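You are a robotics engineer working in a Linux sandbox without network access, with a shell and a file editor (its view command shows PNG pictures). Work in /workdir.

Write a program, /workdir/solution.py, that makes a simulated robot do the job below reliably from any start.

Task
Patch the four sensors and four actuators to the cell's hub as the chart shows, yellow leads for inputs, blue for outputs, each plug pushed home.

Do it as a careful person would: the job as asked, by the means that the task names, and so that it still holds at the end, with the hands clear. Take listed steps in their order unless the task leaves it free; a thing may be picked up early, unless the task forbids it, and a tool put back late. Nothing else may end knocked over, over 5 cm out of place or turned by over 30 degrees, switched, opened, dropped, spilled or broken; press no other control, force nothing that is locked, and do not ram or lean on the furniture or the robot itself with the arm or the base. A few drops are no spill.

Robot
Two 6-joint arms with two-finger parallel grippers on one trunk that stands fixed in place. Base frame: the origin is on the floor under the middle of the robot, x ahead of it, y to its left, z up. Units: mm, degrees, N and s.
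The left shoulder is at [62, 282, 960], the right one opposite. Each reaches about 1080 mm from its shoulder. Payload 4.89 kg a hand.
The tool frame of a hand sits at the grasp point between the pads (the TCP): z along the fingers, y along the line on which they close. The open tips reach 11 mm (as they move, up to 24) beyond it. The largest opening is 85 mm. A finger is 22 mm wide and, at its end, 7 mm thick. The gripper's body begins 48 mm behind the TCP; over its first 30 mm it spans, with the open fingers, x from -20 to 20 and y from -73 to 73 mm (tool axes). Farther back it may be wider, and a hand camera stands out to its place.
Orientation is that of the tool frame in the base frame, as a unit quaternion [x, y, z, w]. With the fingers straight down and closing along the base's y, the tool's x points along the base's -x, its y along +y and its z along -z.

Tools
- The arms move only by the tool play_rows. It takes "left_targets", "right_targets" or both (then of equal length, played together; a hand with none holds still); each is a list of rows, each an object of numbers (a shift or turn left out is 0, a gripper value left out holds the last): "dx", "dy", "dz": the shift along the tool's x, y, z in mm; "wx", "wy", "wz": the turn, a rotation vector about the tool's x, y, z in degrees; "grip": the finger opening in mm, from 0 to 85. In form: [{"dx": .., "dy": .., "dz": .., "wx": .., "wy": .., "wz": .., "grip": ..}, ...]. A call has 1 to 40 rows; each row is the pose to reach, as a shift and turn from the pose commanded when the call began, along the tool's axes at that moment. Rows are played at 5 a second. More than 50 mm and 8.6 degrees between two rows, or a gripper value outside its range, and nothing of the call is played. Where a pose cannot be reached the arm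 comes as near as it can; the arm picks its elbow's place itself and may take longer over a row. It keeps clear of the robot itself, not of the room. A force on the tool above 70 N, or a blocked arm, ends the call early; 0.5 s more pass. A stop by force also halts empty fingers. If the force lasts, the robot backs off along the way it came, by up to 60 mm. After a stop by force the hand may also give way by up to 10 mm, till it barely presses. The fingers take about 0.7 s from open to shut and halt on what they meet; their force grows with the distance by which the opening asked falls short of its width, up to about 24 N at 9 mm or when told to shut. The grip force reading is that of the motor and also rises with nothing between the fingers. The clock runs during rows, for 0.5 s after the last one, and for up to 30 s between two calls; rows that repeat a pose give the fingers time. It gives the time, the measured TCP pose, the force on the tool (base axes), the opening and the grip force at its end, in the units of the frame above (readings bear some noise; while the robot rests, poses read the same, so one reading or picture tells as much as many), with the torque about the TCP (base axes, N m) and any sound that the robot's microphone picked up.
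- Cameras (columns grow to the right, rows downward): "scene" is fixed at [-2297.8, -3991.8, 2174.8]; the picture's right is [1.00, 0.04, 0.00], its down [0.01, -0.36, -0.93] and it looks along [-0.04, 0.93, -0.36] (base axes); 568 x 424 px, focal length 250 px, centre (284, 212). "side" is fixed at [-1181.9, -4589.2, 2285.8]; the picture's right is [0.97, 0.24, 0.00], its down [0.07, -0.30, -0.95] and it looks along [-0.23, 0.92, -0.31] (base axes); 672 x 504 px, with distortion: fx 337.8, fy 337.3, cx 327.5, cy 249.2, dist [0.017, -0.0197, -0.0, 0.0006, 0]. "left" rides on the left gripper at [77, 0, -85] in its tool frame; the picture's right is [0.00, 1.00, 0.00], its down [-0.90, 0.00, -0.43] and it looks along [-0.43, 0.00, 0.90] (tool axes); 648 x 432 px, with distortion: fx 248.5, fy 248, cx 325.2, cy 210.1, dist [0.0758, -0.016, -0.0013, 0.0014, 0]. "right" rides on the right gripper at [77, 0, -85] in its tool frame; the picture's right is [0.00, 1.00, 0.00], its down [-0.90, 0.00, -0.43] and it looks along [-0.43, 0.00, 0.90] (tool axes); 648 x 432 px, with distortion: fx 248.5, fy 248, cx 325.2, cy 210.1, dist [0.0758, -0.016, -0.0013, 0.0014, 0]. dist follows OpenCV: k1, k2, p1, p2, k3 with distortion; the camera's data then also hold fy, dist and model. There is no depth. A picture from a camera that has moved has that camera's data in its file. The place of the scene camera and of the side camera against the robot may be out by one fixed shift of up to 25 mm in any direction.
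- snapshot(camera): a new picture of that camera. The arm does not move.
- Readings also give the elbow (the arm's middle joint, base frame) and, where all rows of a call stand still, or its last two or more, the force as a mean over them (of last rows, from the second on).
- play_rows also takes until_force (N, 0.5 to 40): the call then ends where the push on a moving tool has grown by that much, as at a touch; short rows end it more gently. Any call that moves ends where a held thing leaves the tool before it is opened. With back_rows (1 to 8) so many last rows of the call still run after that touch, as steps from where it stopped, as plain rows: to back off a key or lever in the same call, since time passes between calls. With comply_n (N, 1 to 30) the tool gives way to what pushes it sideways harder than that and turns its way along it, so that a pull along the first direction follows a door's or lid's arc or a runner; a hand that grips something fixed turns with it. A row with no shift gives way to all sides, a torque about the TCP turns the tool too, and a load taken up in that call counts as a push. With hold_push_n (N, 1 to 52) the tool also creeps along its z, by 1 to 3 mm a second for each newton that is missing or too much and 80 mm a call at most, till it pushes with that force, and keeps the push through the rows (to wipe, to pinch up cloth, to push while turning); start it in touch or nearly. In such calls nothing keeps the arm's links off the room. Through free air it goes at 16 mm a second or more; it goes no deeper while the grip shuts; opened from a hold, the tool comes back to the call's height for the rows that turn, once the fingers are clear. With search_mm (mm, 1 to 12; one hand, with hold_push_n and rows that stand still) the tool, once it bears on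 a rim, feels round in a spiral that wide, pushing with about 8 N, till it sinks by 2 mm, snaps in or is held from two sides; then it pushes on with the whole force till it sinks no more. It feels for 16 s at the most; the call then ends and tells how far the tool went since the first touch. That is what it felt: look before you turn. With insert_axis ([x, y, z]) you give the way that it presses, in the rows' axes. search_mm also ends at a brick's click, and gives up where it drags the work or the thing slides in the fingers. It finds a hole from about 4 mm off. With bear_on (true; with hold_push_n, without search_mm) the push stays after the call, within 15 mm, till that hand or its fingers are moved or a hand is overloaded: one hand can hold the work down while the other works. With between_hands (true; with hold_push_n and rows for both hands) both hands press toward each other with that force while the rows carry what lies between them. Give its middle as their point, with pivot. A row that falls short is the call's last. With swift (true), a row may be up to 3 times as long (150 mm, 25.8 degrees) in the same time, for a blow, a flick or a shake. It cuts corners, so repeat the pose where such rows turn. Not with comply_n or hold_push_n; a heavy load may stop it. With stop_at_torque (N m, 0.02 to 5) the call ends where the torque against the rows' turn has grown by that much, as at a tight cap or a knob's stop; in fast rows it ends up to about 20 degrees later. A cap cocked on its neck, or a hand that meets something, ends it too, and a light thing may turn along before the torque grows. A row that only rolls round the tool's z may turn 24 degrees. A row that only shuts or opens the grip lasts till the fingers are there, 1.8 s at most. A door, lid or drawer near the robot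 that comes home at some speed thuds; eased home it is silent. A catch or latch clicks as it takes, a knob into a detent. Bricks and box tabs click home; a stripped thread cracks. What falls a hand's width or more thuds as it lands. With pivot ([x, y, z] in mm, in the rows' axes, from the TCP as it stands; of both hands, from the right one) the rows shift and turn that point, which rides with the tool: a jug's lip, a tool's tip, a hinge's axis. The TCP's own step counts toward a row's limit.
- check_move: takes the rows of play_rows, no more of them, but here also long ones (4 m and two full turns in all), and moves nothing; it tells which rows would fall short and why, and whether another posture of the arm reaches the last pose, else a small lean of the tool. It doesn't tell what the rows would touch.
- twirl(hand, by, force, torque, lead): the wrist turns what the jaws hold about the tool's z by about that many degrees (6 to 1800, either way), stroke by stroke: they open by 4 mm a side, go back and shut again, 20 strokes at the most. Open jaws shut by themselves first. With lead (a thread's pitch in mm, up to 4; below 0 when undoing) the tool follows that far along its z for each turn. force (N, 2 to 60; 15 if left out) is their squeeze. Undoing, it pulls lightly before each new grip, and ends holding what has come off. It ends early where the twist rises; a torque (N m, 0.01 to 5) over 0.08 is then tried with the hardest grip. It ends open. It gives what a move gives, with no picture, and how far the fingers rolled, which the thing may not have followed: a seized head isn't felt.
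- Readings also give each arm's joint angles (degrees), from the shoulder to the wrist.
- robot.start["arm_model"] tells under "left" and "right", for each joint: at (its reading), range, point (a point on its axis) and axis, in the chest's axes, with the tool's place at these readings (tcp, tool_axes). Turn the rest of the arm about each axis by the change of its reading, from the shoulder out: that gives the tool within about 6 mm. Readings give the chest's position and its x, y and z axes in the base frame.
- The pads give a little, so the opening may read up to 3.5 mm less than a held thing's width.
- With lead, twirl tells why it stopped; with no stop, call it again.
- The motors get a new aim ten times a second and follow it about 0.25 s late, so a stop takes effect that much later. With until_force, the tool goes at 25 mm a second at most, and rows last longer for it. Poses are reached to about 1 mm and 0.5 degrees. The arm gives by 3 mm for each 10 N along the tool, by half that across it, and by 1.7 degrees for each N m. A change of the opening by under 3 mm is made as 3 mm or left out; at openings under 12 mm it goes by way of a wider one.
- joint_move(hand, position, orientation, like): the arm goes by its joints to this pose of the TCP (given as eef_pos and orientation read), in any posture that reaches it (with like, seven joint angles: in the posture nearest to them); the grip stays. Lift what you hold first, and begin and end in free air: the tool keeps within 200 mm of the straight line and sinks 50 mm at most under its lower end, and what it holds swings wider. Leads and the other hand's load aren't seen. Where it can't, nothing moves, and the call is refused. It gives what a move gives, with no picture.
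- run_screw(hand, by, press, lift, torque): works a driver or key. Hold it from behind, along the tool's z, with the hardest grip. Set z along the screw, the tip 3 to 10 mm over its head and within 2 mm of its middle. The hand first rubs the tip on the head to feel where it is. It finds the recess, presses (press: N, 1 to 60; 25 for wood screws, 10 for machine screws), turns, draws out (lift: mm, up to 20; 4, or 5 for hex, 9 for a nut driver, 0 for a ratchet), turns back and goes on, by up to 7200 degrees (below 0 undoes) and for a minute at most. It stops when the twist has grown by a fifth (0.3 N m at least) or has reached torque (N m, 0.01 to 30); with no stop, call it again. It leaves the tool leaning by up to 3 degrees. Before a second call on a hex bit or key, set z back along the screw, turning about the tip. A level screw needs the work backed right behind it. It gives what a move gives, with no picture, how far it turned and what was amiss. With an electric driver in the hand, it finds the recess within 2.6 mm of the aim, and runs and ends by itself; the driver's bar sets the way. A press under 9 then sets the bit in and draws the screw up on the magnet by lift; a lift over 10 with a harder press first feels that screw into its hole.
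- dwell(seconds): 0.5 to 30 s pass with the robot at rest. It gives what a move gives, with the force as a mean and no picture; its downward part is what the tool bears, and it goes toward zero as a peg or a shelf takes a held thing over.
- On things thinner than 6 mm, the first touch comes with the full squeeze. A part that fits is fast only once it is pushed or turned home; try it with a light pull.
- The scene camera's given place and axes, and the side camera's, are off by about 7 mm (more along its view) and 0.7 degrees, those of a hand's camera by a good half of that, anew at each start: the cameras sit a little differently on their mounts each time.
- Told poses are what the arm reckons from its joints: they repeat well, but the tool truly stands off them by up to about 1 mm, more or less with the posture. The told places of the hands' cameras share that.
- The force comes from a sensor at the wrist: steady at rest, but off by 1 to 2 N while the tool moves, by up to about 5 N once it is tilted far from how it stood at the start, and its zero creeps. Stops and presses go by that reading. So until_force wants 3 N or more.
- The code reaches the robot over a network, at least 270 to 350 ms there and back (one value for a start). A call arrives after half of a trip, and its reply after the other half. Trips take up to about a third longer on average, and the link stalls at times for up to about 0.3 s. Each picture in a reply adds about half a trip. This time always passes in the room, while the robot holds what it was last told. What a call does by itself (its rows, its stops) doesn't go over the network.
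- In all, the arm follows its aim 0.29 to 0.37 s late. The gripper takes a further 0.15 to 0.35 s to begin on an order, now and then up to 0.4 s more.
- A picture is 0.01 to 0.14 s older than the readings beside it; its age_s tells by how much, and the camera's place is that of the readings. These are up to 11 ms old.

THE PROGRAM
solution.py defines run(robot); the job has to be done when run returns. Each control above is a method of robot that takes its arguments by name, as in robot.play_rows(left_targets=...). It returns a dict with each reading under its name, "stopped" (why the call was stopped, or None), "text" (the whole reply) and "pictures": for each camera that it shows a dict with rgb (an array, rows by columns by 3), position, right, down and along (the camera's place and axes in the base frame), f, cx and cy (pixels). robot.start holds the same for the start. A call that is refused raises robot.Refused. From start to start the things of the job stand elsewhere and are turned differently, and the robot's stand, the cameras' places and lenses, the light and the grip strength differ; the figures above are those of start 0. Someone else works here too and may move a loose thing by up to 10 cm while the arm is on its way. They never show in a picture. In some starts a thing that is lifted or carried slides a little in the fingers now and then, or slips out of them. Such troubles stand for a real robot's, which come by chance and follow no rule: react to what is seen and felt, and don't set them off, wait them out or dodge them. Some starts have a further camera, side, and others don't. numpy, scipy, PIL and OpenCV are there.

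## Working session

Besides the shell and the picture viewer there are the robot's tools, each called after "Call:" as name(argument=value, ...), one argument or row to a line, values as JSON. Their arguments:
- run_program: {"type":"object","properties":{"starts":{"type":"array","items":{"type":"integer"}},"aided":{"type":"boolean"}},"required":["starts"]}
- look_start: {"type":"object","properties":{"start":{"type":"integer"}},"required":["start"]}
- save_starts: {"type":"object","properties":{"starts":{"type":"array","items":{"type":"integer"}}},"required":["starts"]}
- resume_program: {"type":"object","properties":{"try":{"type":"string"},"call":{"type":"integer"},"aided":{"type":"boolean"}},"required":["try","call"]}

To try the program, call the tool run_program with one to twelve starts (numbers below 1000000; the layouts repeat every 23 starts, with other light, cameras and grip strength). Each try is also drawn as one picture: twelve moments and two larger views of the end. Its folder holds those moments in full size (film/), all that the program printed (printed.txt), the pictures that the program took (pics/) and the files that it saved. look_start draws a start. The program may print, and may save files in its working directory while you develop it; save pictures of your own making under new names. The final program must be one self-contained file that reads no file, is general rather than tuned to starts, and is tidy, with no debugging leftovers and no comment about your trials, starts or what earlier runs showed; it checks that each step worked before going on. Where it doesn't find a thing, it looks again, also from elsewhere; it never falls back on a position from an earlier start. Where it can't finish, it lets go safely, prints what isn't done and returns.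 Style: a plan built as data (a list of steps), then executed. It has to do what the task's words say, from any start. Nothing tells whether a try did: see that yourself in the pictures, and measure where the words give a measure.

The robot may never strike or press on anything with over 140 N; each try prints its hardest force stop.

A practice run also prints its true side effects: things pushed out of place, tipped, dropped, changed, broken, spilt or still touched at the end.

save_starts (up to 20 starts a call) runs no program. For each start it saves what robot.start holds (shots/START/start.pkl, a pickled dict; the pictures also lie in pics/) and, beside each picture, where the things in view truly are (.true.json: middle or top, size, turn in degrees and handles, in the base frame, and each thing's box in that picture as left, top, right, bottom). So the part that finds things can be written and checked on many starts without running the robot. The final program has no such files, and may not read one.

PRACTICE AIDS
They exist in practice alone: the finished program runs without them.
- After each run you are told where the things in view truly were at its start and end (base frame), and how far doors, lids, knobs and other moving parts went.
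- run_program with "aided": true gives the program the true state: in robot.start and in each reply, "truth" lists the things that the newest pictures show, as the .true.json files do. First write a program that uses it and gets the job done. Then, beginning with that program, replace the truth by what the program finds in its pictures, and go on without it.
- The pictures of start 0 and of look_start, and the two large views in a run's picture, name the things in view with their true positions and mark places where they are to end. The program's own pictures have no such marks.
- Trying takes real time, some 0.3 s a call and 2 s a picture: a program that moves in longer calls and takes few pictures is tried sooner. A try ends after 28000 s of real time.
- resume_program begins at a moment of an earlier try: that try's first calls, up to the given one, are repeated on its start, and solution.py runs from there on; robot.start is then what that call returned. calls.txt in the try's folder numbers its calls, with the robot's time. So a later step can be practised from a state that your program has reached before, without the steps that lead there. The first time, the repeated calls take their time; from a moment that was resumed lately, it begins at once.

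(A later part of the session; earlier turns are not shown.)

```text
truly, at the start (base frame, mm): yellow lead middle [791.0, 276.0, 743.0]; yellow plug middle [634.0, 276.0, 746.0], turned -89.0 degrees; yellow plug middle [947.0, 279.0, 746.0], turned -89.0 degrees; yellow lead middle [853.0, 299.0, 743.0]; yellow plug middle [696.0, 311.0, 746.0], turned -94.0 degrees; yellow plug middle [1009.0, 288.0, 746.0], turned -94.0 degrees; yellow lead middle [895.0, 405.0, 743.0]; yellow plug middle [752.0, 346.0, 746.0], turned -65.0 degrees; yellow plug middle [1047.0, 414.0, 746.0], turned -104.0 degrees; yellow lead middle [830.0, 416.0, 744.0]; yellow plug middle [694.0, 409.0, 746.0], turned -55.0 degrees; yellow plug middle [928.0, 314.0, 746.0], turned -154.0 degrees; blue lead middle [892.0, -207.0, 743.0]; blue plug middle [737.0, -185.0, 746.0], turned -100.0 degrees; blue plug middle [1046.0, -234.0, 746.0], turned -104.0 degrees; blue lead middle [774.0, -255.0, 745.0]
truly, at the end (base frame, mm): yellow lead middle [791.0, 276.0, 743.0]; yellow plug middle [634.0, 276.0, 746.0], turned -89.0 degrees; yellow plug middle [947.0, 279.0, 746.0], turned -89.0 degrees; yellow lead middle [856.0, 134.0, 1036.0]; yellow plug middle [797.0, 180.0, 972.0], turned 158.0 degrees; yellow plug middle [856.0, 60.0, 971.0], turned 153.0 degrees; yellow lead middle [896.0, 400.0, 743.0]; yellow plug middle [750.0, 347.0, 747.0], turned -62.0 degrees; yellow plug middle [1050.0, 417.0, 747.0], turned -94.0 degrees; yellow lead middle [809.0, 416.0, 745.0]; yellow plug middle [688.0, 515.0, 747.0], turned -119.0 degrees; yellow plug middle [917.0, 303.0, 747.0], turned -133.0 degrees; blue lead middle [892.0, -207.0, 743.0]; blue plug middle [737.0, -185.0, 746.0],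 turned -100.0 degrees; blue plug middle [1046.0, -234.0, 746.0], turned -104.0 degrees; blue lead middle [774.0, -255.0, 745.0]
cal left [825.2  59.9 778.6] [0.   0.   0.03] [ 4.31  1.2   1.03 -0.29 -0.1   0.07] True (75, np.float64(0.2116698374874204), np.float64(2.1301248572472673))
cal right [826.2  59.5 778.6] [ 0.    0.   -0.05] [-0.52  0.44 -7.45  0.67 -0.14 -0.08] True (76, np.float64(0.13368579387220336), np.float64(1.7753576842757184))
SHORT right [985.94801385  56.         994.96734337] ['right hand out of reach, approached as far as the arm can: row 12 (row 12: joint 3 at its end (1 is at the shoulder); short by 17.0 mm and 6.0 degrees)']
picked 12.8
hang catchB [720. 339. 850.] [725.0, 318.0, 847.0] 2
hang catchA [720. 339. 850.] [694.0, 347.0, 844.0] 3
carry 107.5 [('left', [0.0, -0.0, 21.0], 3, 12.8), ('right', [1.0, 0.0, 20.0], 1, 12.8)] None []
carry 109.5 [('left', [1.0, 0.0, 20.0], 2, 12.8), ('right', [2.0, 1.0, 20.0], 1, 12.8)] None []
carry 111.9 [('left', [0.0, -0.0, 20.0], 3, 12.8), ('right', [0.0, 0.0, 20.0], 1, 12.8)] None []
carry 114.5 [('left', [-0.0, 1.0, 20.0], 2, 12.8), ('right', [1.0, 0.0, 20.0], 1, 12.8)] None []
carry 116.3 [('left', [1.0, 0.0, 20.0], 3, 12.8), ('right', [1.0, -0.0, 19.0], 1, 12.8)] None []
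carry 118.6 [('left', [0.0, 0.0, 21.0], 2, 12.8), ('right', [2.0, 0.0, 20.0], 1, 12.8)] None []
carry 120.4 [('left', [1.0, -0.0, 20.0], 2, 12.8), ('right', [1.0, -0.0, 20.0], 1, 12.8)] None []
carry 123.1 [('left', [0.0, 0.0, 20.0], 2, 12.8), ('right', [1.0, 0.0, 21.0], 1, 12.8)] None []
carry 125.4 [('left', [-0.0, -0.0, 20.0], 2, 12.8), ('right', [1.0, -0.0, 20.0], 1, 12.8)] None []
carry 127.0 [('left', [1.0, -0.0, 20.0], 2, 12.8), ('right', [1.0, 0.0, 20.0], 1, 12.8)] None []
carry 129.5 [('left', [1.0, -0.0, 20.0], 3, 12.8), ('right', [1.0, -0.0, 20.0], 1, 12.8)] None []
carry 132.2 [('left', [1.0, 1.0, 21.0], 2, 12.8), ('right', [1.0, 0.0, 20.0], 1, 12.8)] None []

start 21: the program ran to its end; ended at 128 s after 78 calls; force stops 0; side effects: io blue a is still touched; io blue b is still touched; io blue a is still touched; picture: runs/008_start21/film.png
truly, at the start (base frame, mm): yellow lead middle [808.0, 331.0, 743.0]; yellow plug middle [651.0, 332.0, 746.0], turned -90.0 degrees; yellow plug middle [964.0, 332.0, 746.0], turned -90.0 degrees; yellow lead middle [866.0, 417.0, 745.0]; yellow plug middle [715.0, 376.0, 746.0], turned -74.0 degrees; yellow plug middle [1021.0, 429.0, 746.0], turned -93.0 degrees; yellow lead middle [808.0, 407.0, 743.0]; yellow plug middle [653.0, 432.0, 746.0], turned -99.0 degrees; yellow plug middle [961.0, 372.0, 746.0], turned -108.0 degrees; yellow lead middle [871.0, 472.0, 743.0]; yellow plug middle [715.0, 476.0, 746.0], turned -91.0 degrees; yellow plug middle [1028.0, 469.0, 746.0], turned -91.0 degrees; blue lead middle [795.0, -91.0, 743.0]; blue plug middle [638.0, -78.0, 746.0], turned -95.0 degrees; blue plug middle [951.0, -107.0, 746.0], turned -95.0 degrees; blue lead middle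 [905.0, -134.0, 743.0]
truly, at the end (base frame, mm): yellow lead middle [808.0, 331.0, 743.0]; yellow plug middle [651.0, 332.0, 746.0], turned -90.0 degrees; yellow plug middle [964.0, 332.0, 746.0], turned -90.0 degrees; yellow lead middle [866.0, 417.0, 745.0]; yellow plug middle [715.0, 376.0, 746.0], turned -74.0 degrees; yellow plug middle [1021.0, 429.0, 746.0], turned -93.0 degrees; yellow lead middle [808.0, 407.0, 743.0]; yellow plug middle [653.0, 432.0, 746.0], turned -99.0 degrees; yellow plug middle [961.0, 372.0, 746.0], turned -108.0 degrees; yellow lead middle [871.0, 472.0, 743.0]; yellow plug middle [715.0, 476.0, 746.0], turned -91.0 degrees; yellow plug middle [1028.0, 469.0, 746.0], turned -91.0 degrees; blue lead middle [792.0, -86.0, 743.0]; blue plug middle [948.0, -101.0, 747.0], turned -97.0 degrees; blue lead middle [831.0, 8.0, 864.0]; blue plug middle [797.0, -9.0, 969.0], turned -22.0 degrees
cal left [825.4 109.6 778.7] [0.   0.   0.02] [-3.48  1.71  3.17 -0.56 -0.04 -0.08] True (74, np.float64(0.17690414830744317), np.float64(2.6853440728183386))
cal right [826.1 110.1 778.2] [0.   0.   0.02] [ 0.51  0.3  -9.44 -0.24  0.13  0.12] True (74, np.float64(0.09493765899787832), np.float64(1.9025088052320314))
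SHORT right [982.94801385 113.         994.96734337] ['right hand out of reach, approached as far as the arm can: row 9 (row 9: joint 3 at its end (1 is at the shoulder); short by 18.0 mm and 7.0 degrees)']
picked 12.8
hang catchB [ 720. -170.  850.] [722.0, -145.0, 849.0] 1
hang catchA [ 720. -170.  850.] [749.0, -149.0, 746.0] 90
carry 103.1 [('right', [2.0, -1.0, 23.0], 91, 12.8), ('left', [43.0, -124.0, -4.0], 91, 12.8)] None []
carry 105.0 [('right', [1.0, -1.0, 22.0], 91, 12.8), ('left', [43.0, -124.0, -7.0], 91, 12.8)] None []
carry 107.3 [('right', [1.0, -1.0, 23.0], 91, 12.8), ('left', [42.0, -122.0, -7.0], 91, 12.8)] None []
carry 110.7 [('right', [1.0, -0.0, 23.0], 91, 12.8), ('left', [44.0, -122.0, -5.0], 91, 12.8)] None []
carry 113.3 [('right', [1.0, -1.0, 22.0], 91, 12.8), ('left', [42.0, -124.0, -7.0], 91, 12.8)] None []
carry 115.3 [('right', [2.0, -0.0, 23.0], 91, 12.8), ('left', [42.0, -124.0, -5.0], 91, 12.8)] None []
carry 116.8 [('right', [2.0, -0.0, 23.0], 91, 12.8), ('left', [44.0, -123.0, -7.0], 91, 12.8)] None []
carry 119.4 [('right', [2.0, -0.0, 23.0], 91, 12.8), ('left', [42.0, -125.0, -7.0], 91, 12.8)] None []
carry 121.6 [('right', [2.0, -0.0, 23.0], 91, 12.8), ('left', [43.0, -122.0, -5.0], 91, 12.8)] None []
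carry 123.1 [('right', [2.0, -1.0, 23.0], 91, 12.8), ('left', [42.0, -124.0, -5.0], 91, 12.8)] None []
carry 124.6 [('right', [1.0, 1.0, 23.0], 91, 12.8), ('left', [44.0, -123.0, -7.0], 91, 12.8)] None []
carry 127.2 [('right', [1.0, -1.0, 22.0], 91, 12.8), ('left', [42.0, -124.0, -6.0], 91, 12.8)] None []

start 22: the program ran to its end; ended at 130 s after 78 calls; force stops 0; side effects: io blue b is still touched; picture: runs/008_start22/film.png
truly, at the start (base frame, mm): yellow lead middle [785.0, 219.0, 743.0]; yellow plug middle [629.0, 207.0, 746.0], turned -85.0 degrees; yellow plug middle [941.0, 232.0, 746.0], turned -85.0 degrees; yellow lead middle [805.0, 271.0, 743.0]; yellow plug middle [648.0, 272.0, 746.0], turned -90.0 degrees; yellow plug middle [962.0, 273.0, 746.0], turned -90.0 degrees; yellow lead middle [835.0, 314.0, 743.0]; yellow plug middle [678.0, 308.0, 746.0], turned -88.0 degrees; yellow plug middle [991.0, 321.0, 746.0], turned -88.0 degrees; yellow lead middle [786.0, 366.0, 743.0]; yellow plug middle [630.0, 356.0, 746.0], turned -86.0 degrees; yellow plug middle [942.0, 377.0, 746.0], turned -86.0 degrees; blue lead middle [788.0, -197.0, 743.0]; blue plug middle [632.0, -188.0, 746.0], turned -94.0 degrees; blue plug middle [945.0, -208.0, 746.0], turned -94.0 degrees; blue lead middle [788.0, -248.0, 743.0]
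truly, at the end (base frame, mm): yellow lead middle [785.0, 219.0, 743.0]; yellow plug middle [629.0, 207.0, 746.0], turned -85.0 degrees; yellow plug middle [941.0, 232.0, 746.0], turned -85.0 degrees; yellow lead middle [805.0, 271.0, 743.0]; yellow plug middle [648.0, 272.0, 746.0], turned -90.0 degrees; yellow plug middle [962.0, 273.0, 746.0], turned -90.0 degrees; yellow lead middle [835.0, 314.0, 743.0]; yellow plug middle [678.0, 308.0, 746.0], turned -88.0 degrees; yellow plug middle [991.0, 321.0, 746.0], turned -88.0 degrees; yellow lead middle [786.0, 366.0, 743.0]; yellow plug middle [630.0, 356.0, 746.0], turned -86.0 degrees; yellow plug middle [942.0, 377.0, 746.0], turned -86.0 degrees; blue lead middle [788.0, -197.0, 743.0]; blue plug middle [945.0, -208.0, 746.0], turned -94.0 degrees; blue lead middle [788.0, -248.0, 743.0]; blue plug middle [945.0, -257.0, 746.0], turned -93.0 degrees
cal left [826.    9.  778.4] [0.   0.   0.08] [ 2.31  2.98  3.33 -0.23  0.    0.08] True (75, np.float64(0.14642502691104653), np.float64(1.6510255107625653))
cal right [825.7   9.4 778.6] [0.   0.   0.12] [-2.65 -0.27 -1.04 -0.35  0.05  0.5 ] True (75, np.float64(0.19677287462739912), np.float64(2.0063448283858065))
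SHORT left [715.84783143 261.67911133 948.22950691] []
picked 13.0
hang catchB [ 720. -271.  850.] [717.0, -248.0, 849.0] 2
hang catchA [ 720. -271.  850.] [791.0, -287.0, 746.0] 90
carry 104.8 [('right', [45.0, -54.0, 253.0], 14, 0.0), ('left', [101.0, -45.0, 214.0], 14, 13.0)] None []
carry 106.8 [('right', [18.0, -17.0, 272.0], 6, 0.0), ('left', [126.0, -3.0, 197.0], 6, 13.0)] None []
carry 109.2 [('right', [132.0, 69.0, 202.0], 90, 0.0), ('left', [21.0, 23.0, 224.0], 54, 13.0)] None []
carry 111.9 [('right', [43.0, -52.0, 210.0], 55, 0.0), ('left', [86.0, -66.0, 179.0], 55, 13.0)] None []
carry 113.8 [('right', [42.0, -103.0, 229.0], 38, 0.0), ('left', [54.0, -69.0, 222.0], 38, 13.0)] None []
carry 116.1 [('right', [28.0, -41.0, 268.0], 3, 0.0), ('left', [110.0, -18.0, 211.0], 3, 13.0)] None []
carry 117.6 [('right', [131.0, 68.0, 204.0], 90, 0.0), ('left', [8.0, 24.0, 243.0], 22, 13.0)] None []
carry 120.3 [('right', [58.0, -67.0, 225.0], 31, 0.0), ('left', [90.0, -73.0, 204.0], 31, 13.0)] None []
carry 122.6 [('right', [34.0, -90.0, 258.0], 13, 0.0), ('left', [69.0, -42.0, 234.0], 13, 13.0)] None []
carry 124.2 [('right', [39.0, -84.0, 257.0], 13, 0.0), ('left', [76.0, -45.0, 230.0], 13, 13.0)] None []
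carry 125.7 [('right', [131.0, 68.0, 204.0], 90, 0.0), ('left', [0.0, 9.0, 240.0], 57, 13.0)] None []
carry 128.4 [('right', [50.0, -84.0, 208.0], 64, 0.0), ('left', [65.0, -80.0, 197.0], 64, 13.0)] None []
```

```bash
cd /workdir; ls; ls dev dev/src runs; wc -l dev/src/*; cat dev/src/10_core.py dev/src/20_hand.py
```

```text
dev
mont.py
mont2.py
pics
runs
shots
solution.py
start0
view
dev:
base.py
cam.py
e1.py
e2.py
e3.py
e4.py
e5.py
e6.py
kin.py
show.py
src
t1.py

dev/src:
10_core.py
20_hand.py
30_view.py
40_board.py

runs:
003_start0
004_start0
005_start0
006_start0
007_start0
008_start0
008_start1
008_start13
008_start17
008_start18
008_start2
008_start20
008_start21
008_start22
008_start3
008_start6
008_start8
   79 dev/src/10_core.py
  145 dev/src/20_hand.py
   77 dev/src/30_view.py
  100 dev/src/40_board.py
  401 total
from dataclasses import dataclass

import cv2
import numpy as np
from scipy.optimize import least_squares, linear_sum_assignment
from scipy.spatial.transform import Rotation

UP = np.array([0.0, 0.0, 1.0])
AHEAD = np.array([1.0, 0.0, 0.0])
LEFT = np.array([0.0, 1.0, 0.0])


# ---------------------------------------------------------------- geometry

def unit(vector):
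    vector = np.asarray(vector, float)
    return vector / np.linalg.norm(vector, axis=-1, keepdims=True)


def distance(a, b):
    return float(np.linalg.norm(np.subtract(a, b)))


def heading(degrees):
    """The level direction that lies so many degrees to the left of straight ahead."""
    return np.array([np.cos(np.radians(degrees)), np.sin(np.radians(degrees)), 0.0])


def turn(rotation_vector):
    return Rotation.from_rotvec(rotation_vector, degrees=True).as_matrix()


def turn_between(start, end):
    """The rotation vector, in the axes of start, that takes start to end."""
    return Rotation.from_matrix(start.T @ end).as_rotvec(degrees=True)


def angle_between(a, b):
    return float(np.degrees(np.arccos(np.clip(unit(a) @ unit(b), -1, 1))))


def frame(z, x):
    """Axes with this z, and an x as near to the given one as can be."""
    z = unit(z)
    x = unit(x - (x @ z) * z)
    return np.column_stack([x, np.cross(z, x), z])


def frame_about(axis):
    return frame(axis, np.eye(3)[np.argmin(np.abs(axis))])


def grid(*ranges):
    return np.stack(np.meshgrid(*ranges, indexing="ij"), -1).astype(float)


@dataclass
class Pose:
    position: np.ndarray
    axes: np.ndarray

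    @staticmethod
    def placing(local, point, axes):
        """The pose with these axes that puts its own point `local` at `point`."""
        return Pose(np.asarray(point, float) - axes @ local, axes)

    def world(self, local):
        return np.asarray(local) @ self.axes.T + self.position

    def local(self, points):
        return (np.asarray(points) - self.position) @ self.axes

    def shifted(self, shift):
        return Pose(self.position + shift, self.axes)

    def toward(self, other, share):
        return Pose(self.position + share * (other.position - self.position),
                    self.axes @ turn(share * turn_between(self.axes, other.axes)))


# ---------------------------------------------------------------- the robot

CAMERA_MOUNT = Pose(np.array([77.0, 0.0, -85.0]), frame(np.array([-0.4305, 0.0, 0.9026]), LEFT))
WIDE_OPEN = 85.0


def fingertip_reach(opening):
    return 24.0 - 13.0 * (opening / WIDE_OPEN) ** 2


def slab(half_x, outline):
    """Corners of a prism: an outline of (y, z) points, extended by half_x either way."""
    return np.array([(x, y, z) for x in (-half_x, half_x) for y, z in outline], float)


def finger_parts(opening):
    """The palm and the fingers as convex parts, in the tool frame."""
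    inner, tip = opening / 2, fingertip_reach(opening)
    knuckle = -70 - 20 * (opening / WIDE_OPEN) ** 2
    finger = [slab(11, [(inner, tip), (inner + 6, tip), (inner + 12, tip - 7), (inner + 12, tip - 38),
                        (inner, tip - 38)]),
              slab(16, [(inner, tip - 38), (inner + 26, tip - 42), (65 + opening / 10, knuckle),
                        (40, -95), (5, -85), (inner / 2, -55)])]
    palm = slab(10, [(-24, -48), (24, -48), (40, -80), (38, -100), (-38, -100), (-40, -80)])
    return finger + [part * [1, -1, 1] for part in finger] + [palm]


class Arm:
    """Where an arm can go, from the model of its joints."""
    JOINTS = [0, 1, 3, 4, 5, 6]

    def __init__(self, start, name):
        model = start["arm_model"][name]
        chest = Pose(np.array(start["chest position"]), np.array(start["chest axes"]).T)
        self.rest = np.array(model["at"])[self.JOINTS]
        self.limits = np.array(model["range"])[self.JOINTS] + [4, -4]
        self.limits[2, 0] += 10
        self.points = chest.world(np.array(model["point"])[self.JOINTS])
        self.axes = unit(np.array(model["axis"])[self.JOINTS] @ chest.axes.T)
        tool_axes = Rotation.from_matrix(chest.axes @ np.array(model["tool_axes"]).T).as_matrix()
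        self.tool = Pose(chest.world(model["tcp"]), tool_axes)

    def forward(self, angles):
        """The tool's pose, and each joint's point and axis."""
        link, points, axes = Pose(np.zeros(3), np.eye(3)), [], []
        for point, axis, spin in zip(self.points, self.axes, turn(self.axes * (angles - self.rest)[:, None])):
            points.append(link.world(point))
            axes.append(link.axes @ axis)
            link = Pose(link.world(point - spin @ point), link.axes @ spin)
        return Pose(link.world(self.tool.position), link.axes @ self.tool.axes), np.array(points), np.array(axes)

    def solve(self, goal, angles):
        """Joint angles near the given ones that reach the goal, or None."""
        for _ in range(25):
            tool, points, axes = self.forward(angles)
            error = np.r_[(goal.position - tool.position) / 300,
                          Rotation.from_matrix(goal.axes @ tool.axes.T).as_rotvec()]
            if error @ error < 1e-5:
                return angles
            jacobian = np.vstack([np.cross(axes, tool.position - points).T / 300, axes.T])
            step = np.degrees(np.linalg.solve(jacobian.T @ jacobian + 1e-4 * np.eye(6), jacobian.T @ error))
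            angles = np.clip(angles + step / max(1, np.abs(step).max() / 25), *self.limits.T)
        return None


class Hand:
    """One gripper with its camera, and its latest readings."""

    def __init__(self, rig, name):
        self.rig, self.name = rig, name
        self.side = 1 if name == "left" else -1
        self.arm = Arm(rig.robot.start, name)
        self.mount_error = np.zeros(6)
        self.plug = None

    def read(self, reply):
        self.pose = Pose(np.array(reply[self.name + "_eef_pos"], float),
                         Rotation.from_quat(reply[self.name + "_orientation"]).as_matrix())
        self.force = np.array(reply[self.name + "_contact_force"], float)
        self.opening = reply[self.name + "_grip_width"]

    def reaches(self, pose):
        """Whether the arm gets there in its usual posture."""
        roll = np.degrees(np.arctan2(-pose.axes[1, 0], -pose.axes[0, 0]))
        guess = np.array([10.0, 45.0, 70.0, 120.0, 90.0, np.clip(self.side * roll, -160, 160)])
        return self.arm.solve(pose, guess) is not None

    def rows(self, path, counts, grip):
        rows, here = [], self.pose
        for goal, count in zip(path, counts):
            for share in np.arange(1, count + 1) / count:
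                pose = here.toward(goal, share)
                values = np.r_[self.pose.local(pose.position), turn_between(self.pose.axes, pose.axes)]
                rows.append(dict(zip(("dx", "dy", "dz", "wx", "wy", "wz"), values.round(3).tolist())))
            here = goal
        return rows if grip is None else [dict(row, grip=float(grip)) for row in rows]

    def move(self, *path, **options):
        return self.rig.move({self: path}, **options)

    def grip(self, opening):
        return self.rig.play({self: [{"grip": float(opening)}] * 3})

    def look(self):
        picture = self.rig.robot.snapshot(camera=self.name)["pictures"][self.name]
        return View(picture, self.mount_error, self.opening)


class Rig:
    """Both hands, moved along paths of tool poses."""
    MOST_ROWS = 40

    def __init__(self, robot):
        self.robot = robot
        self.left, self.right = self.hands = Hand(self, "left"), Hand(self, "right")
        self.note(robot.start)

    def other(self, hand):
        return self.right if hand is self.left else self.left

    def note(self, reply):
        for hand in self.hands:
            hand.read(reply)
        return reply

    def play(self, rows, **options):
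        return self.note(self.robot.play_rows(**{hand.name + "_targets": own for hand, own in rows.items()},
                                              **options))

    def move(self, paths, stride=45.0, grip=None, **options):
        """Takes hands through equally long lists of poses together, at stride mm a row."""
        legs = [[max(distance(a.position, b.position) / stride,
                     np.linalg.norm(turn_between(a.axes, b.axes)) / 8.0, 1)
                 for a, b in zip([hand.pose, *path], path)] for hand, path in paths.items()]
        counts = np.ceil(np.max(legs, axis=0)).astype(int)
        if counts.sum() <= self.MOST_ROWS:
            return self.play({hand: hand.rows(path, counts, grip) for hand, path in paths.items()}, **options)
        if len(counts) == 1:
            paths = {hand: [hand.pose.toward(path[0], 0.5), path[0]] for hand, path in paths.items()}
        reply = self.move({hand: path[:1] for hand, path in paths.items()}, stride, grip, **options)
        if reply["stopped"]:
            return reply
        return self.move({hand: path[1:] for hand, path in paths.items()}, stride, grip, **options)
```

```bash
cd /workdir; cat dev/src/30_view.py dev/src/40_board.py; cat dev/e6.py; cat dev/show.py
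```

```text
# ---------------------------------------------------------------- pictures

def tint(rgb, colour):
    """How much each pixel has the leads' colour, from 0 to 1."""
    red, green, blue = np.moveaxis(rgb.astype(np.float32), -1, 0)
    total = red + green + blue + 30
    if colour == "yellow":
        strength = (np.minimum(red, green) - blue - np.maximum(0, 0.72 * red - green) * 3
                    - np.maximum(0, green - red)) / total
        return np.clip((strength - 0.07) / 0.15, 0, 1)
    return np.clip(((blue - np.maximum(red, green)) / total - 0.07) / 0.10, 0, 1)


class View:
    """A picture of a hand's camera, with the geometry to measure in it."""

    def __init__(self, picture, mount_error, opening):
        self.rgb = np.ascontiguousarray(picture["rgb"])
        self.focal = np.array([picture["f"], picture.get("fy", picture["f"])], float)
        self.centre = np.array([picture["cx"], picture["cy"]], float)
        self.distortion = np.asarray(picture.get("dist", np.zeros(5)), float)
        self.told = Pose(np.array(picture["position"], float),
                         frame(np.array(picture["along"], float), np.array(picture["right"], float)))
        self.tool = Pose.placing(CAMERA_MOUNT.position, self.told.position, self.told.axes @ CAMERA_MOUNT.axes.T)
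        self.opening = opening
        self.tints = {}
        self.correct(mount_error)
        self.clear = self.beside_fingers()

    def correct(self, mount_error):
        self.camera = Pose(self.told.world(mount_error[:3]), self.told.axes @ turn(mount_error[3:]))

    def pixels(self, points):
        """Where points lie in the picture; far outside it for those that the lens doesn't take in."""
        local = self.camera.local(points)
        depth = np.maximum(local[..., 2], 1.0)
        x, y = np.clip(local[..., 0] / depth, -1.8, 1.8), np.clip(local[..., 1] / depth, -1.3, 1.3)
        k1, k2, p1, p2, k3 = self.distortion
        r2 = x * x + y * y
        gain = 1 + r2 * (k1 + r2 * (k2 + r2 * k3))
        bent = np.stack([x * gain + 2 * p1 * x * y + p2 * (r2 + 2 * x * x),
                         y * gain + p1 * (r2 + 2 * y * y) + 2 * p2 * x * y], -1)
        return np.where(local[..., 2:] > 1.0, bent * self.focal + self.centre, -1e3)

    def scale(self, points):
        """Pixels to a millimetre at these points."""
        return self.focal[0] / np.maximum(self.camera.local(points)[..., 2], 1.0)

    def sample(self, image, points):
        """The image's values where the points lie, zero outside it."""
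        spots = self.pixels(points).astype(np.float32)
        flat = spots.reshape(-1, 2)
        padded = np.pad(flat, ((0, -len(flat) % 1024), (0, 0))).reshape(-1, 1024, 2)
        values = cv2.remap(image, padded, None, cv2.INTER_LINEAR)
        return values.reshape(-1, *image.shape[2:])[:len(flat)].reshape(spots.shape[:-1] + image.shape[2:])

    def tint(self, colour):
        if colour not in self.tints:
            self.tints[colour] = tint(self.rgb, colour)
        return self.tints[colour]

    def beside_fingers(self):
        """1 where the hand's own fingers don't hide the scene, else 0."""
        clear = np.ones(self.rgb.shape[:2], np.float32)
        for part in finger_parts(self.opening):
            outline = cv2.convexHull(self.pixels(self.tool.world(part)).round().astype(np.int32))
            cv2.fillConvexPoly(clear, outline, 0)
        return cv2.erode(clear, np.ones((3, 3), np.uint8))


def looking(camera_place, target, tool_heading):
    """The tool pose whose camera looks from there at the target, the fingers toward the given heading."""
    along = unit(np.subtract(target, camera_place))
    axes = frame(along, np.cross(UP, heading(tool_heading))) @ CAMERA_MOUNT.axes.T
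    return Pose.placing(CAMERA_MOUNT.position, camera_place, axes)


# ---------------------------------------------------------------- the board

# The board's frame lies level with the jacks, amid the four rows of devices.
SENSORS = ["LIGHT BARRIER", "PROXIMITY", "DOOR SWITCH", "PRESSURE"]
ACTUATORS = ["BEACON", "BUZZER", "GRIPPER VALVE", "BELT MOTOR"]
DEVICES = {"yellow": SENSORS, "blue": ACTUATORS}
PORTS = {"yellow": [f"IN {n}" for n in range(1, 5)], "blue": [f"OUT {n}" for n in range(1, 5)]}
SIDES = {"yellow": 1, "blue": -1}
JACKS = {name: np.array([first - pitch * row, SIDES[colour] * offset, 0.0])
         for names, first, pitch, offset in ((DEVICES, 96, 64, 104), (PORTS, 80, 52, 20))
         for colour in SIDES for row, name in enumerate(names[colour])}
JACK_COLOURS = {name: colour for colour in SIDES for name in DEVICES[colour] + PORTS[colour]}
RING_RADII = (5.8, 9.5)
JACK_HEIGHT = 38.0
BENCH_GUESS = 740.0


def ring_template(step):
    span = np.arange(-13, 13.01, step)
    radius = np.linalg.norm(grid(span, span), axis=-1)
    return np.clip(np.minimum(radius - RING_RADII[0], RING_RADII[1] - radius) / 1.5 + 0.5, 0, 1).astype(np.float32)


def ring_matches(view, colour, points, step):
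    """How like a jack's ring the picture is round each inner point of a level grid."""
    red, green, blue = np.moveaxis(view.sample(view.rgb, points).astype(np.float32), -1, 0)
    shade = (red + green) / 2 - blue if colour == "yellow" else blue - (red + green) / 2
    shade = np.maximum(shade, 0)
    template = ring_template(step)
    template -= template.mean()
    box = np.ones_like(template)
    mean = cv2.matchTemplate(shade, box, cv2.TM_CCORR) / box.size
    spread = cv2.matchTemplate(shade * shade, box, cv2.TM_CCORR) - box.size * mean * mean
    floor = box.size * 8.0 ** 2
    return cv2.matchTemplate(shade, template, cv2.TM_CCORR) / np.sqrt((spread + floor) * (template ** 2).sum())


def find_board(view):
    """The board's rough pose from the pattern of its sixteen rings, or None."""
    step, height = 1.0, BENCH_GUESS + JACK_HEIGHT
    points = grid(np.arange(560, 1120, step), np.arange(-480, 480, step), [height])[:, :, 0]
    likeness = {colour: cv2.GaussianBlur(cv2.dilate(ring_matches(view, colour, points, step), np.ones((5, 5))),
                                         (0, 0), 1.5) for colour in SIDES}
    best, pose = 0.0, None
    for yaw in np.arange(-30, 30.1, 1.5):
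        axes, total = turn(yaw * UP), 0
        for name, jack in JACKS.items():
            x, y, _ = axes @ jack / step
            image = likeness[JACK_COLOURS[name]]
            total = total + cv2.warpAffine(image, np.float32([[1, 0, -y], [0, 1, -x]]), image.shape[::-1])
        if total.max() > best:
            row, column = np.unravel_index(total.argmax(), total.shape)
            best, pose = total.max(), Pose(points[row, column] + [13, 13, 0], axes)
    return pose if best > 0.35 * len(JACKS) else None


def find_ring(view, colour, guess, reach):
    """The middle of the ring within reach of the guess, on the guess's level, or None."""
    step = 0.5
    span = np.arange(-13 - reach, 13.01 + reach, step)
    points = guess + grid(span, span, [0])[:, :, 0]
    likeness = ring_matches(view, colour, points, step)
    row, column = np.unravel_index(likeness.argmax(), likeness.shape)
    if likeness.max() < 0.6 or min(row, column) == 0 or max(row, column) == len(likeness) - 1:
        return None
    lines = likeness[row - 1:row + 2, column], likeness[row, column - 1:column + 2]
    fine = [(a - c) / (2 * (a - 2 * b + c)) for a, b, c in lines]
    middle = points[row, column] + [13 + step * fine[0], 13 + step * fine[1], 0]
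    rim = middle + np.array([11 * heading(angle) for angle in range(0, 360, 45)])
    return middle if view.sample(view.clear, rim).min() > 0.5 else None


def calibrate(views, board):
    """Fits the board's pose and the camera's place on its mount to the rings in one hand's views.

    Returns the board, the mount's error and whether the fit is a good one."""
    def unpack(values):
        for view in views:
            view.correct(values[4:])
        return Pose(values[:3], turn(values[3] * UP))

    def misfit(values):
        pose = unpack(values)
        errors = [(view.pixels(pose.world(JACKS[name])) - spot) for view, name, spot in sightings]
        return np.r_[np.ravel(errors), values[4:] / [8, 8, 8, 1, 1, 1]]

    values = np.r_[board.position, turn_between(np.eye(3), board.axes)[2], np.zeros(6)]
    for reach in (16, 5, 3):
        board = unpack(values)
        found = [(view, name, find_ring(view, JACK_COLOURS[name], board.world(jack), reach))
                 for view in views for name, jack in JACKS.items()]
        sightings = [(view, name, view.pixels(middle)) for view, name, middle in found if middle is not None]
        if len(sightings) < 6 * len(views):
            return board, np.zeros(6), False
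        fit = least_squares(misfit, values, loss="soft_l1", f_scale=0.5)
        values = fit.x
    calibrate.debug = (len(sightings), np.median(np.abs(fit.fun)), np.abs(fit.fun).max(), sightings)
    return unpack(values), values[4:], np.median(np.abs(fit.fun)) < 0.6

import pickle
G=np.array([-3,0,14.])
def lean(az,l=35):
    d=heading(az); l=np.radians(l)
    return frame(-np.cos(l)*UP-np.sin(l)*d,d)
def run(robot):
    rig=Rig(robot); log={}
    def snap(h,name):
        rep=robot.snapshot(camera=h.name); log[name]=(h.name,rep['pictures'][h.name],h.opening,rep.get('truth'))
        return View(rep['pictures'][h.name],h.mount_error,h.opening),rep.get('truth')
    def go(h,*p,**k):
        r=h.move(*p,**k)
        if r['stopped'] or distance(h.pose.position,p[-1].position)>3: print('SHORT',h.name,p[-1].position,[l for l in r['text'].split('\n') if 'reach' in l or 'stopped' in l])
        return r
    def park(h): return Pose.placing(G,[520,h.side*380,1020],lean(180,10))
    board=None
    for h in rig.hands:
        s=h.side
        C=np.array([824,0,778.]) if board is None else board.position
        rig.move({h:[looking(C+[-220,0,290],C+[30,0,0],0)],rig.other(h):[park(rig.other(h))]},grip=85)
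        vs=[snap(h,f'cal_{h.name}0')[0]]
        if board is None: board=find_board(vs[0])
        C=board.position
        for i,(c,t,hd) in enumerate([([-200,-s*70,150],[70,s*20,0],s*20),([-150,0,95],[100,0,0],0),([-130,s*150,130],[30,-s*60,0],-s*50),([-50,s*70,210],[-40,-s*20,0],-s*85)]):
            go(h,looking(C+c,C+t,hd)); vs.append(snap(h,f'cal_{h.name}{i+1}')[0])
        b,h.mount_error,ok=calibrate(vs,board); print('cal',h.name,b.position.round(1),turn_between(np.eye(3),b.axes).round(2),h.mount_error.round(2),ok,calibrate.debug[:3])
        if s<0:
            go(h,looking(C+[50,0,230],C+[330,0,110],0)); snap(h,'chart')
    C=b.position
    for h in rig.hands[::-1]:
        s=h.side
        go(h,looking([620,C[1]+s*240,1010],[850,C[1]+s*280,740],0)); snap(h,f'area_{h.name}0')
        go(h,looking([660,C[1]+s*380,980],[880,C[1]+s*300,740],-s*10)); snap(h,f'area_{h.name}1')
    s=1 if robot.start['left_eef_pos'][0]*10%2<1 else -1
    A,B=(rig.left,rig.right) if s>0 else (rig.right,rig.left); col='yellow' if s>0 else 'blue'
    ts=[t for t in log[f'area_{A.name}1'][3]+log[f'area_{A.name}0'][3] if t['name']==col+' plug' and t['centre'][0]<800 and abs(abs(t['yaw'])-90)<25]
    t=max(ts,key=lambda t:s*t['centre'][1]); y=np.radians(t['yaw']); d=np.array([np.sin(y),-np.cos(y),0]); d*=-np.sign(d[0])
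    c=np.array(t['centre'])-4*d; M=frame(-UP,d)
    go(A,Pose(c+[0,0,80],M),grip=60); snap(A,'close0')
    go(A,Pose(c+[0,0,45],M),grip=26); snap(A,'close1')
    go(A,Pose(c+[0,0,19],M),stride=12); A.grip(0); snap(A,'picked')
    e=-s*LEFT; Hc=np.array([720,s*min(s*C[1]+280,370),850.]); H=Hc-e*45+[0,0,275]
    go(A,Pose(c+[50,0,200],M),Pose.placing(G,H,frame(-UP,-e)),stride=30); print('picked',A.opening)
    def near(tr,p):
        ps=[t for t in tr if t['name']==col+' plug']
        return min(ps,key=lambda t:distance(t['centre'],p)) if ps else None
    def catch(h,guess,az,tag):
        for i,da in enumerate((25,-25)):
            R=lean(az+h.side*da); p=Pose.placing(G,guess+heading(az+h.side*da)*70+[0,0,45],R)
            go(h,p,grip=85); _,tr=snap(h,f'{tag}{i}')
        t=near(tr,guess); g=np.array(t['centre'])+[0,0,7]; print('hang',tag,guess.round(),t['centre'],t['tilt'])
        go(h,Pose.placing(G,g+heading(az)*35,lean(az)),grip=44); _,tr=snap(h,f'{tag}2'); t=near(tr,guess); g=np.array(t['centre'])+[0,0,7]
        go(h,Pose.placing(G,g,lean(az)),stride=15); snap(h,f'{tag}3'); h.grip(0); _,tr=snap(h,f'{tag}4')
    def inhand(r,tag):
        o=[]
        for h in (A,B):
            t=near(r['truth'],h.pose.world(G))
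            if t: o.append((h.name,h.pose.local(t['centre']).round().tolist(),t['tilt'],h.opening))
        print(tag,r['time_s'],o,r['stopped'],[l for l in r['text'].split('\n') if 'heard' in l])
    catch(B,Hc,180+s*45,'catchB')
    g=B.pose.world(G); gB=Hc-unit([1,s,0])*45+[0,0,215]
    rig.move({A:[Pose.placing(G,H+[0,s*70,-140],A.pose.axes),Pose.placing(G,Hc+[0,s*70,40],A.pose.axes)],B:[Pose.placing(G,g+[-20,-s*40,120],B.pose.axes),Pose.placing(G,gB,B.pose.axes)]},stride=30)
    A.grip(50); go(A,A.pose.shifted([0,s*50,40]))
    catch(A,Hc,180-s*70,'catchA')
    pa=Pose.placing(G,C+[-30,s*120,200],lean(180-s*70)); pb=Pose.placing(G,C+[30,0,200],lean(180+s*5))
    rig.move({A:[A.pose.shifted([0,s*60,140]),pa],B:[B.pose.shifted([0,-s*40,-50]),pb]},stride=30)
    snap(A,'overA'); snap(B,'overB')
    for k in range(12):
        d=np.array([(-60,0,20),(0,s*60,60),(-100,s*100,0),(0,0,0)][k%4])
        r=rig.move({A:[pa.shifted(d)],B:[pb.shifted(d)]},stride=20 if k<6 else 45); inhand(r,'carry')
    snap(A,'overA2'); snap(B,'overB2')
    pickle.dump(log,open('log.pkl','wb'))
import sys,pickle,cv2,numpy as np
# usage: show.py out scale cols rot files...
out=sys.argv[1]; sc=float(sys.argv[2]); cols=int(sys.argv[3]); rot=int(sys.argv[4]); ims=[]
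for f in sys.argv[5:]:
    crop=None
    if '@' in f: f,c=f.split('@'); crop=list(map(int,c.split(',')))
    im=pickle.load(open(f,'rb'))['rgb'][...,::-1] if f.endswith('.pkl') else cv2.imread(f)
    if crop: im=im[crop[1]:crop[3],crop[0]:crop[2]]
    if rot: im=im[::-1,::-1]
    im=cv2.resize(np.ascontiguousarray(im),None,fx=sc,fy=sc,interpolation=cv2.INTER_CUBIC if sc>=1 else cv2.INTER_AREA)
    cv2.putText(im,f.split('/')[-1][:-4],(3,14),0,.5,(0,0,255),1); ims.append(im)
h=max(i.shape[0] for i in ims); w=max(i.shape[1] for i in ims)
ims=[np.pad(i,((0,h-i.shape[0]),(0,w-i.shape[1]),(0,0))) for i in ims]
while len(ims)%cols: ims.append(ims[0]*0)
cv2.imwrite('/workdir/view/'+out+'.png',np.vstack([np.hstack(ims[i:i+cols]) for i in range(0,len(ims),cols)]))
```

```bash
cd /workdir; ls runs/008_start0/pics | head -60; python3 dev/show.py v 1 2 0 runs/008_start0/pics/0{12,13,14,15}_*.png; cat runs/008_start0/calls.txt | head -70
```

```text
000_left.json
000_left.png
000_right.json
000_right.png
000_scene.json
000_scene.png
000_side.json
000_side.png
002_left.json
002_left.png
005_left.json
005_left.png
007_left.json
007_left.png
009_left.json
009_left.png
012_left.json
012_left.png
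015_right.json
015_right.png
017_right.json
017_right.png
020_right.json
020_right.png
022_right.json
022_right.png
025_right.json
025_right.png
027_right.json
027_right.png
030_right.json
030_right.png
032_right.json
032_right.png
035_left.json
035_left.png
038_left.json
038_left.png
040_left.json
040_left.png
042_left.json
042_left.png
046_left.json
046_left.png
050_right.json
050_right.png
053_right.json
053_right.png
055_right.json
055_right.png
057_right.json
057_right.png
060_right.json
060_right.png
067_left.json
067_left.png
069_left.json
069_left.png
072_left.json
072_left.png
1 2.4 s play_rows
2 2.7 s snapshot
3 6.1 s play_rows
4 6.4 s snapshot
5 8.1 s play_rows
6 8.4 s snapshot
7 11.0 s play_rows
8 11.3 s snapshot
9 13.8 s play_rows
10 14.1 s snapshot
11 20.0 s play_rows
12 20.3 s snapshot
13 23.1 s play_rows
14 23.4 s snapshot
15 25.2 s play_rows
16 25.5 s snapshot
17 28.0 s play_rows
18 28.3 s snapshot
19 30.9 s play_rows
20 31.2 s snapshot
21 35.7 s play_rows
22 36.0 s snapshot
23 38.9 s play_rows
24 39.2 s snapshot
25 41.0 s play_rows
26 41.3 s snapshot
27 44.8 s play_rows
28 45.1 s snapshot
29 46.8 s play_rows
30 47.1 s snapshot
31 49.1 s play_rows
32 49.4 s snapshot
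33 51.4 s play_rows
34 51.7 s snapshot
35 53.4 s play_rows
36 55.6 s play_rows
37 55.9 s snapshot
38 60.6 s play_rows
39 64.4 s play_rows
40 64.7 s snapshot
41 67.3 s play_rows
42 67.6 s snapshot
43 70.2 s play_rows
44 70.5 s snapshot
45 72.2 s play_rows
46 72.5 s snapshot
47 74.9 s play_rows
48 75.2 s snapshot
49 78.3 s play_rows
50 80.5 s play_rows
51 81.9 s play_rows
52 84.5 s play_rows
53 84.8 s snapshot
54 87.3 s play_rows
55 87.6 s snapshot
56 89.6 s play_rows
57 89.9 s snapshot
58 91.6 s play_rows
59 91.9 s snapshot
60 94.3 s play_rows
61 94.6 s snapshot
62 98.7 s play_rows
63 99.0 s snapshot
64 99.5 s snapshot
65 101.5 s play_rows
66 103.4 s play_rows
67 105.8 s play_rows
68 108.4 s play_rows
69 110.2 s play_rows
70 112.1 s play_rows[ WARN:0@0.029] global loadsave.cpp:275 findDecoder imread_('runs/008_start0/pics/013_*.png'): can't open/read file: check file path/integrity
Traceback (most recent call last):
  File "/workdir/dev/show.py", line 10, in <module>
    im=cv2.resize(np.ascontiguousarray(im),None,fx=sc,fy=sc,interpolation=cv2.INTER_CUBIC if sc>=1 else cv2.INTER_AREA)
cv2.error: OpenCV(4.12.0) :-1: error: (-5:Bad argument) in function 'resize'
> Overload resolution failed:
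>  - src data type = object is not supported
>  - Expected Ptr<cv::UMat> for argument 'src'
```

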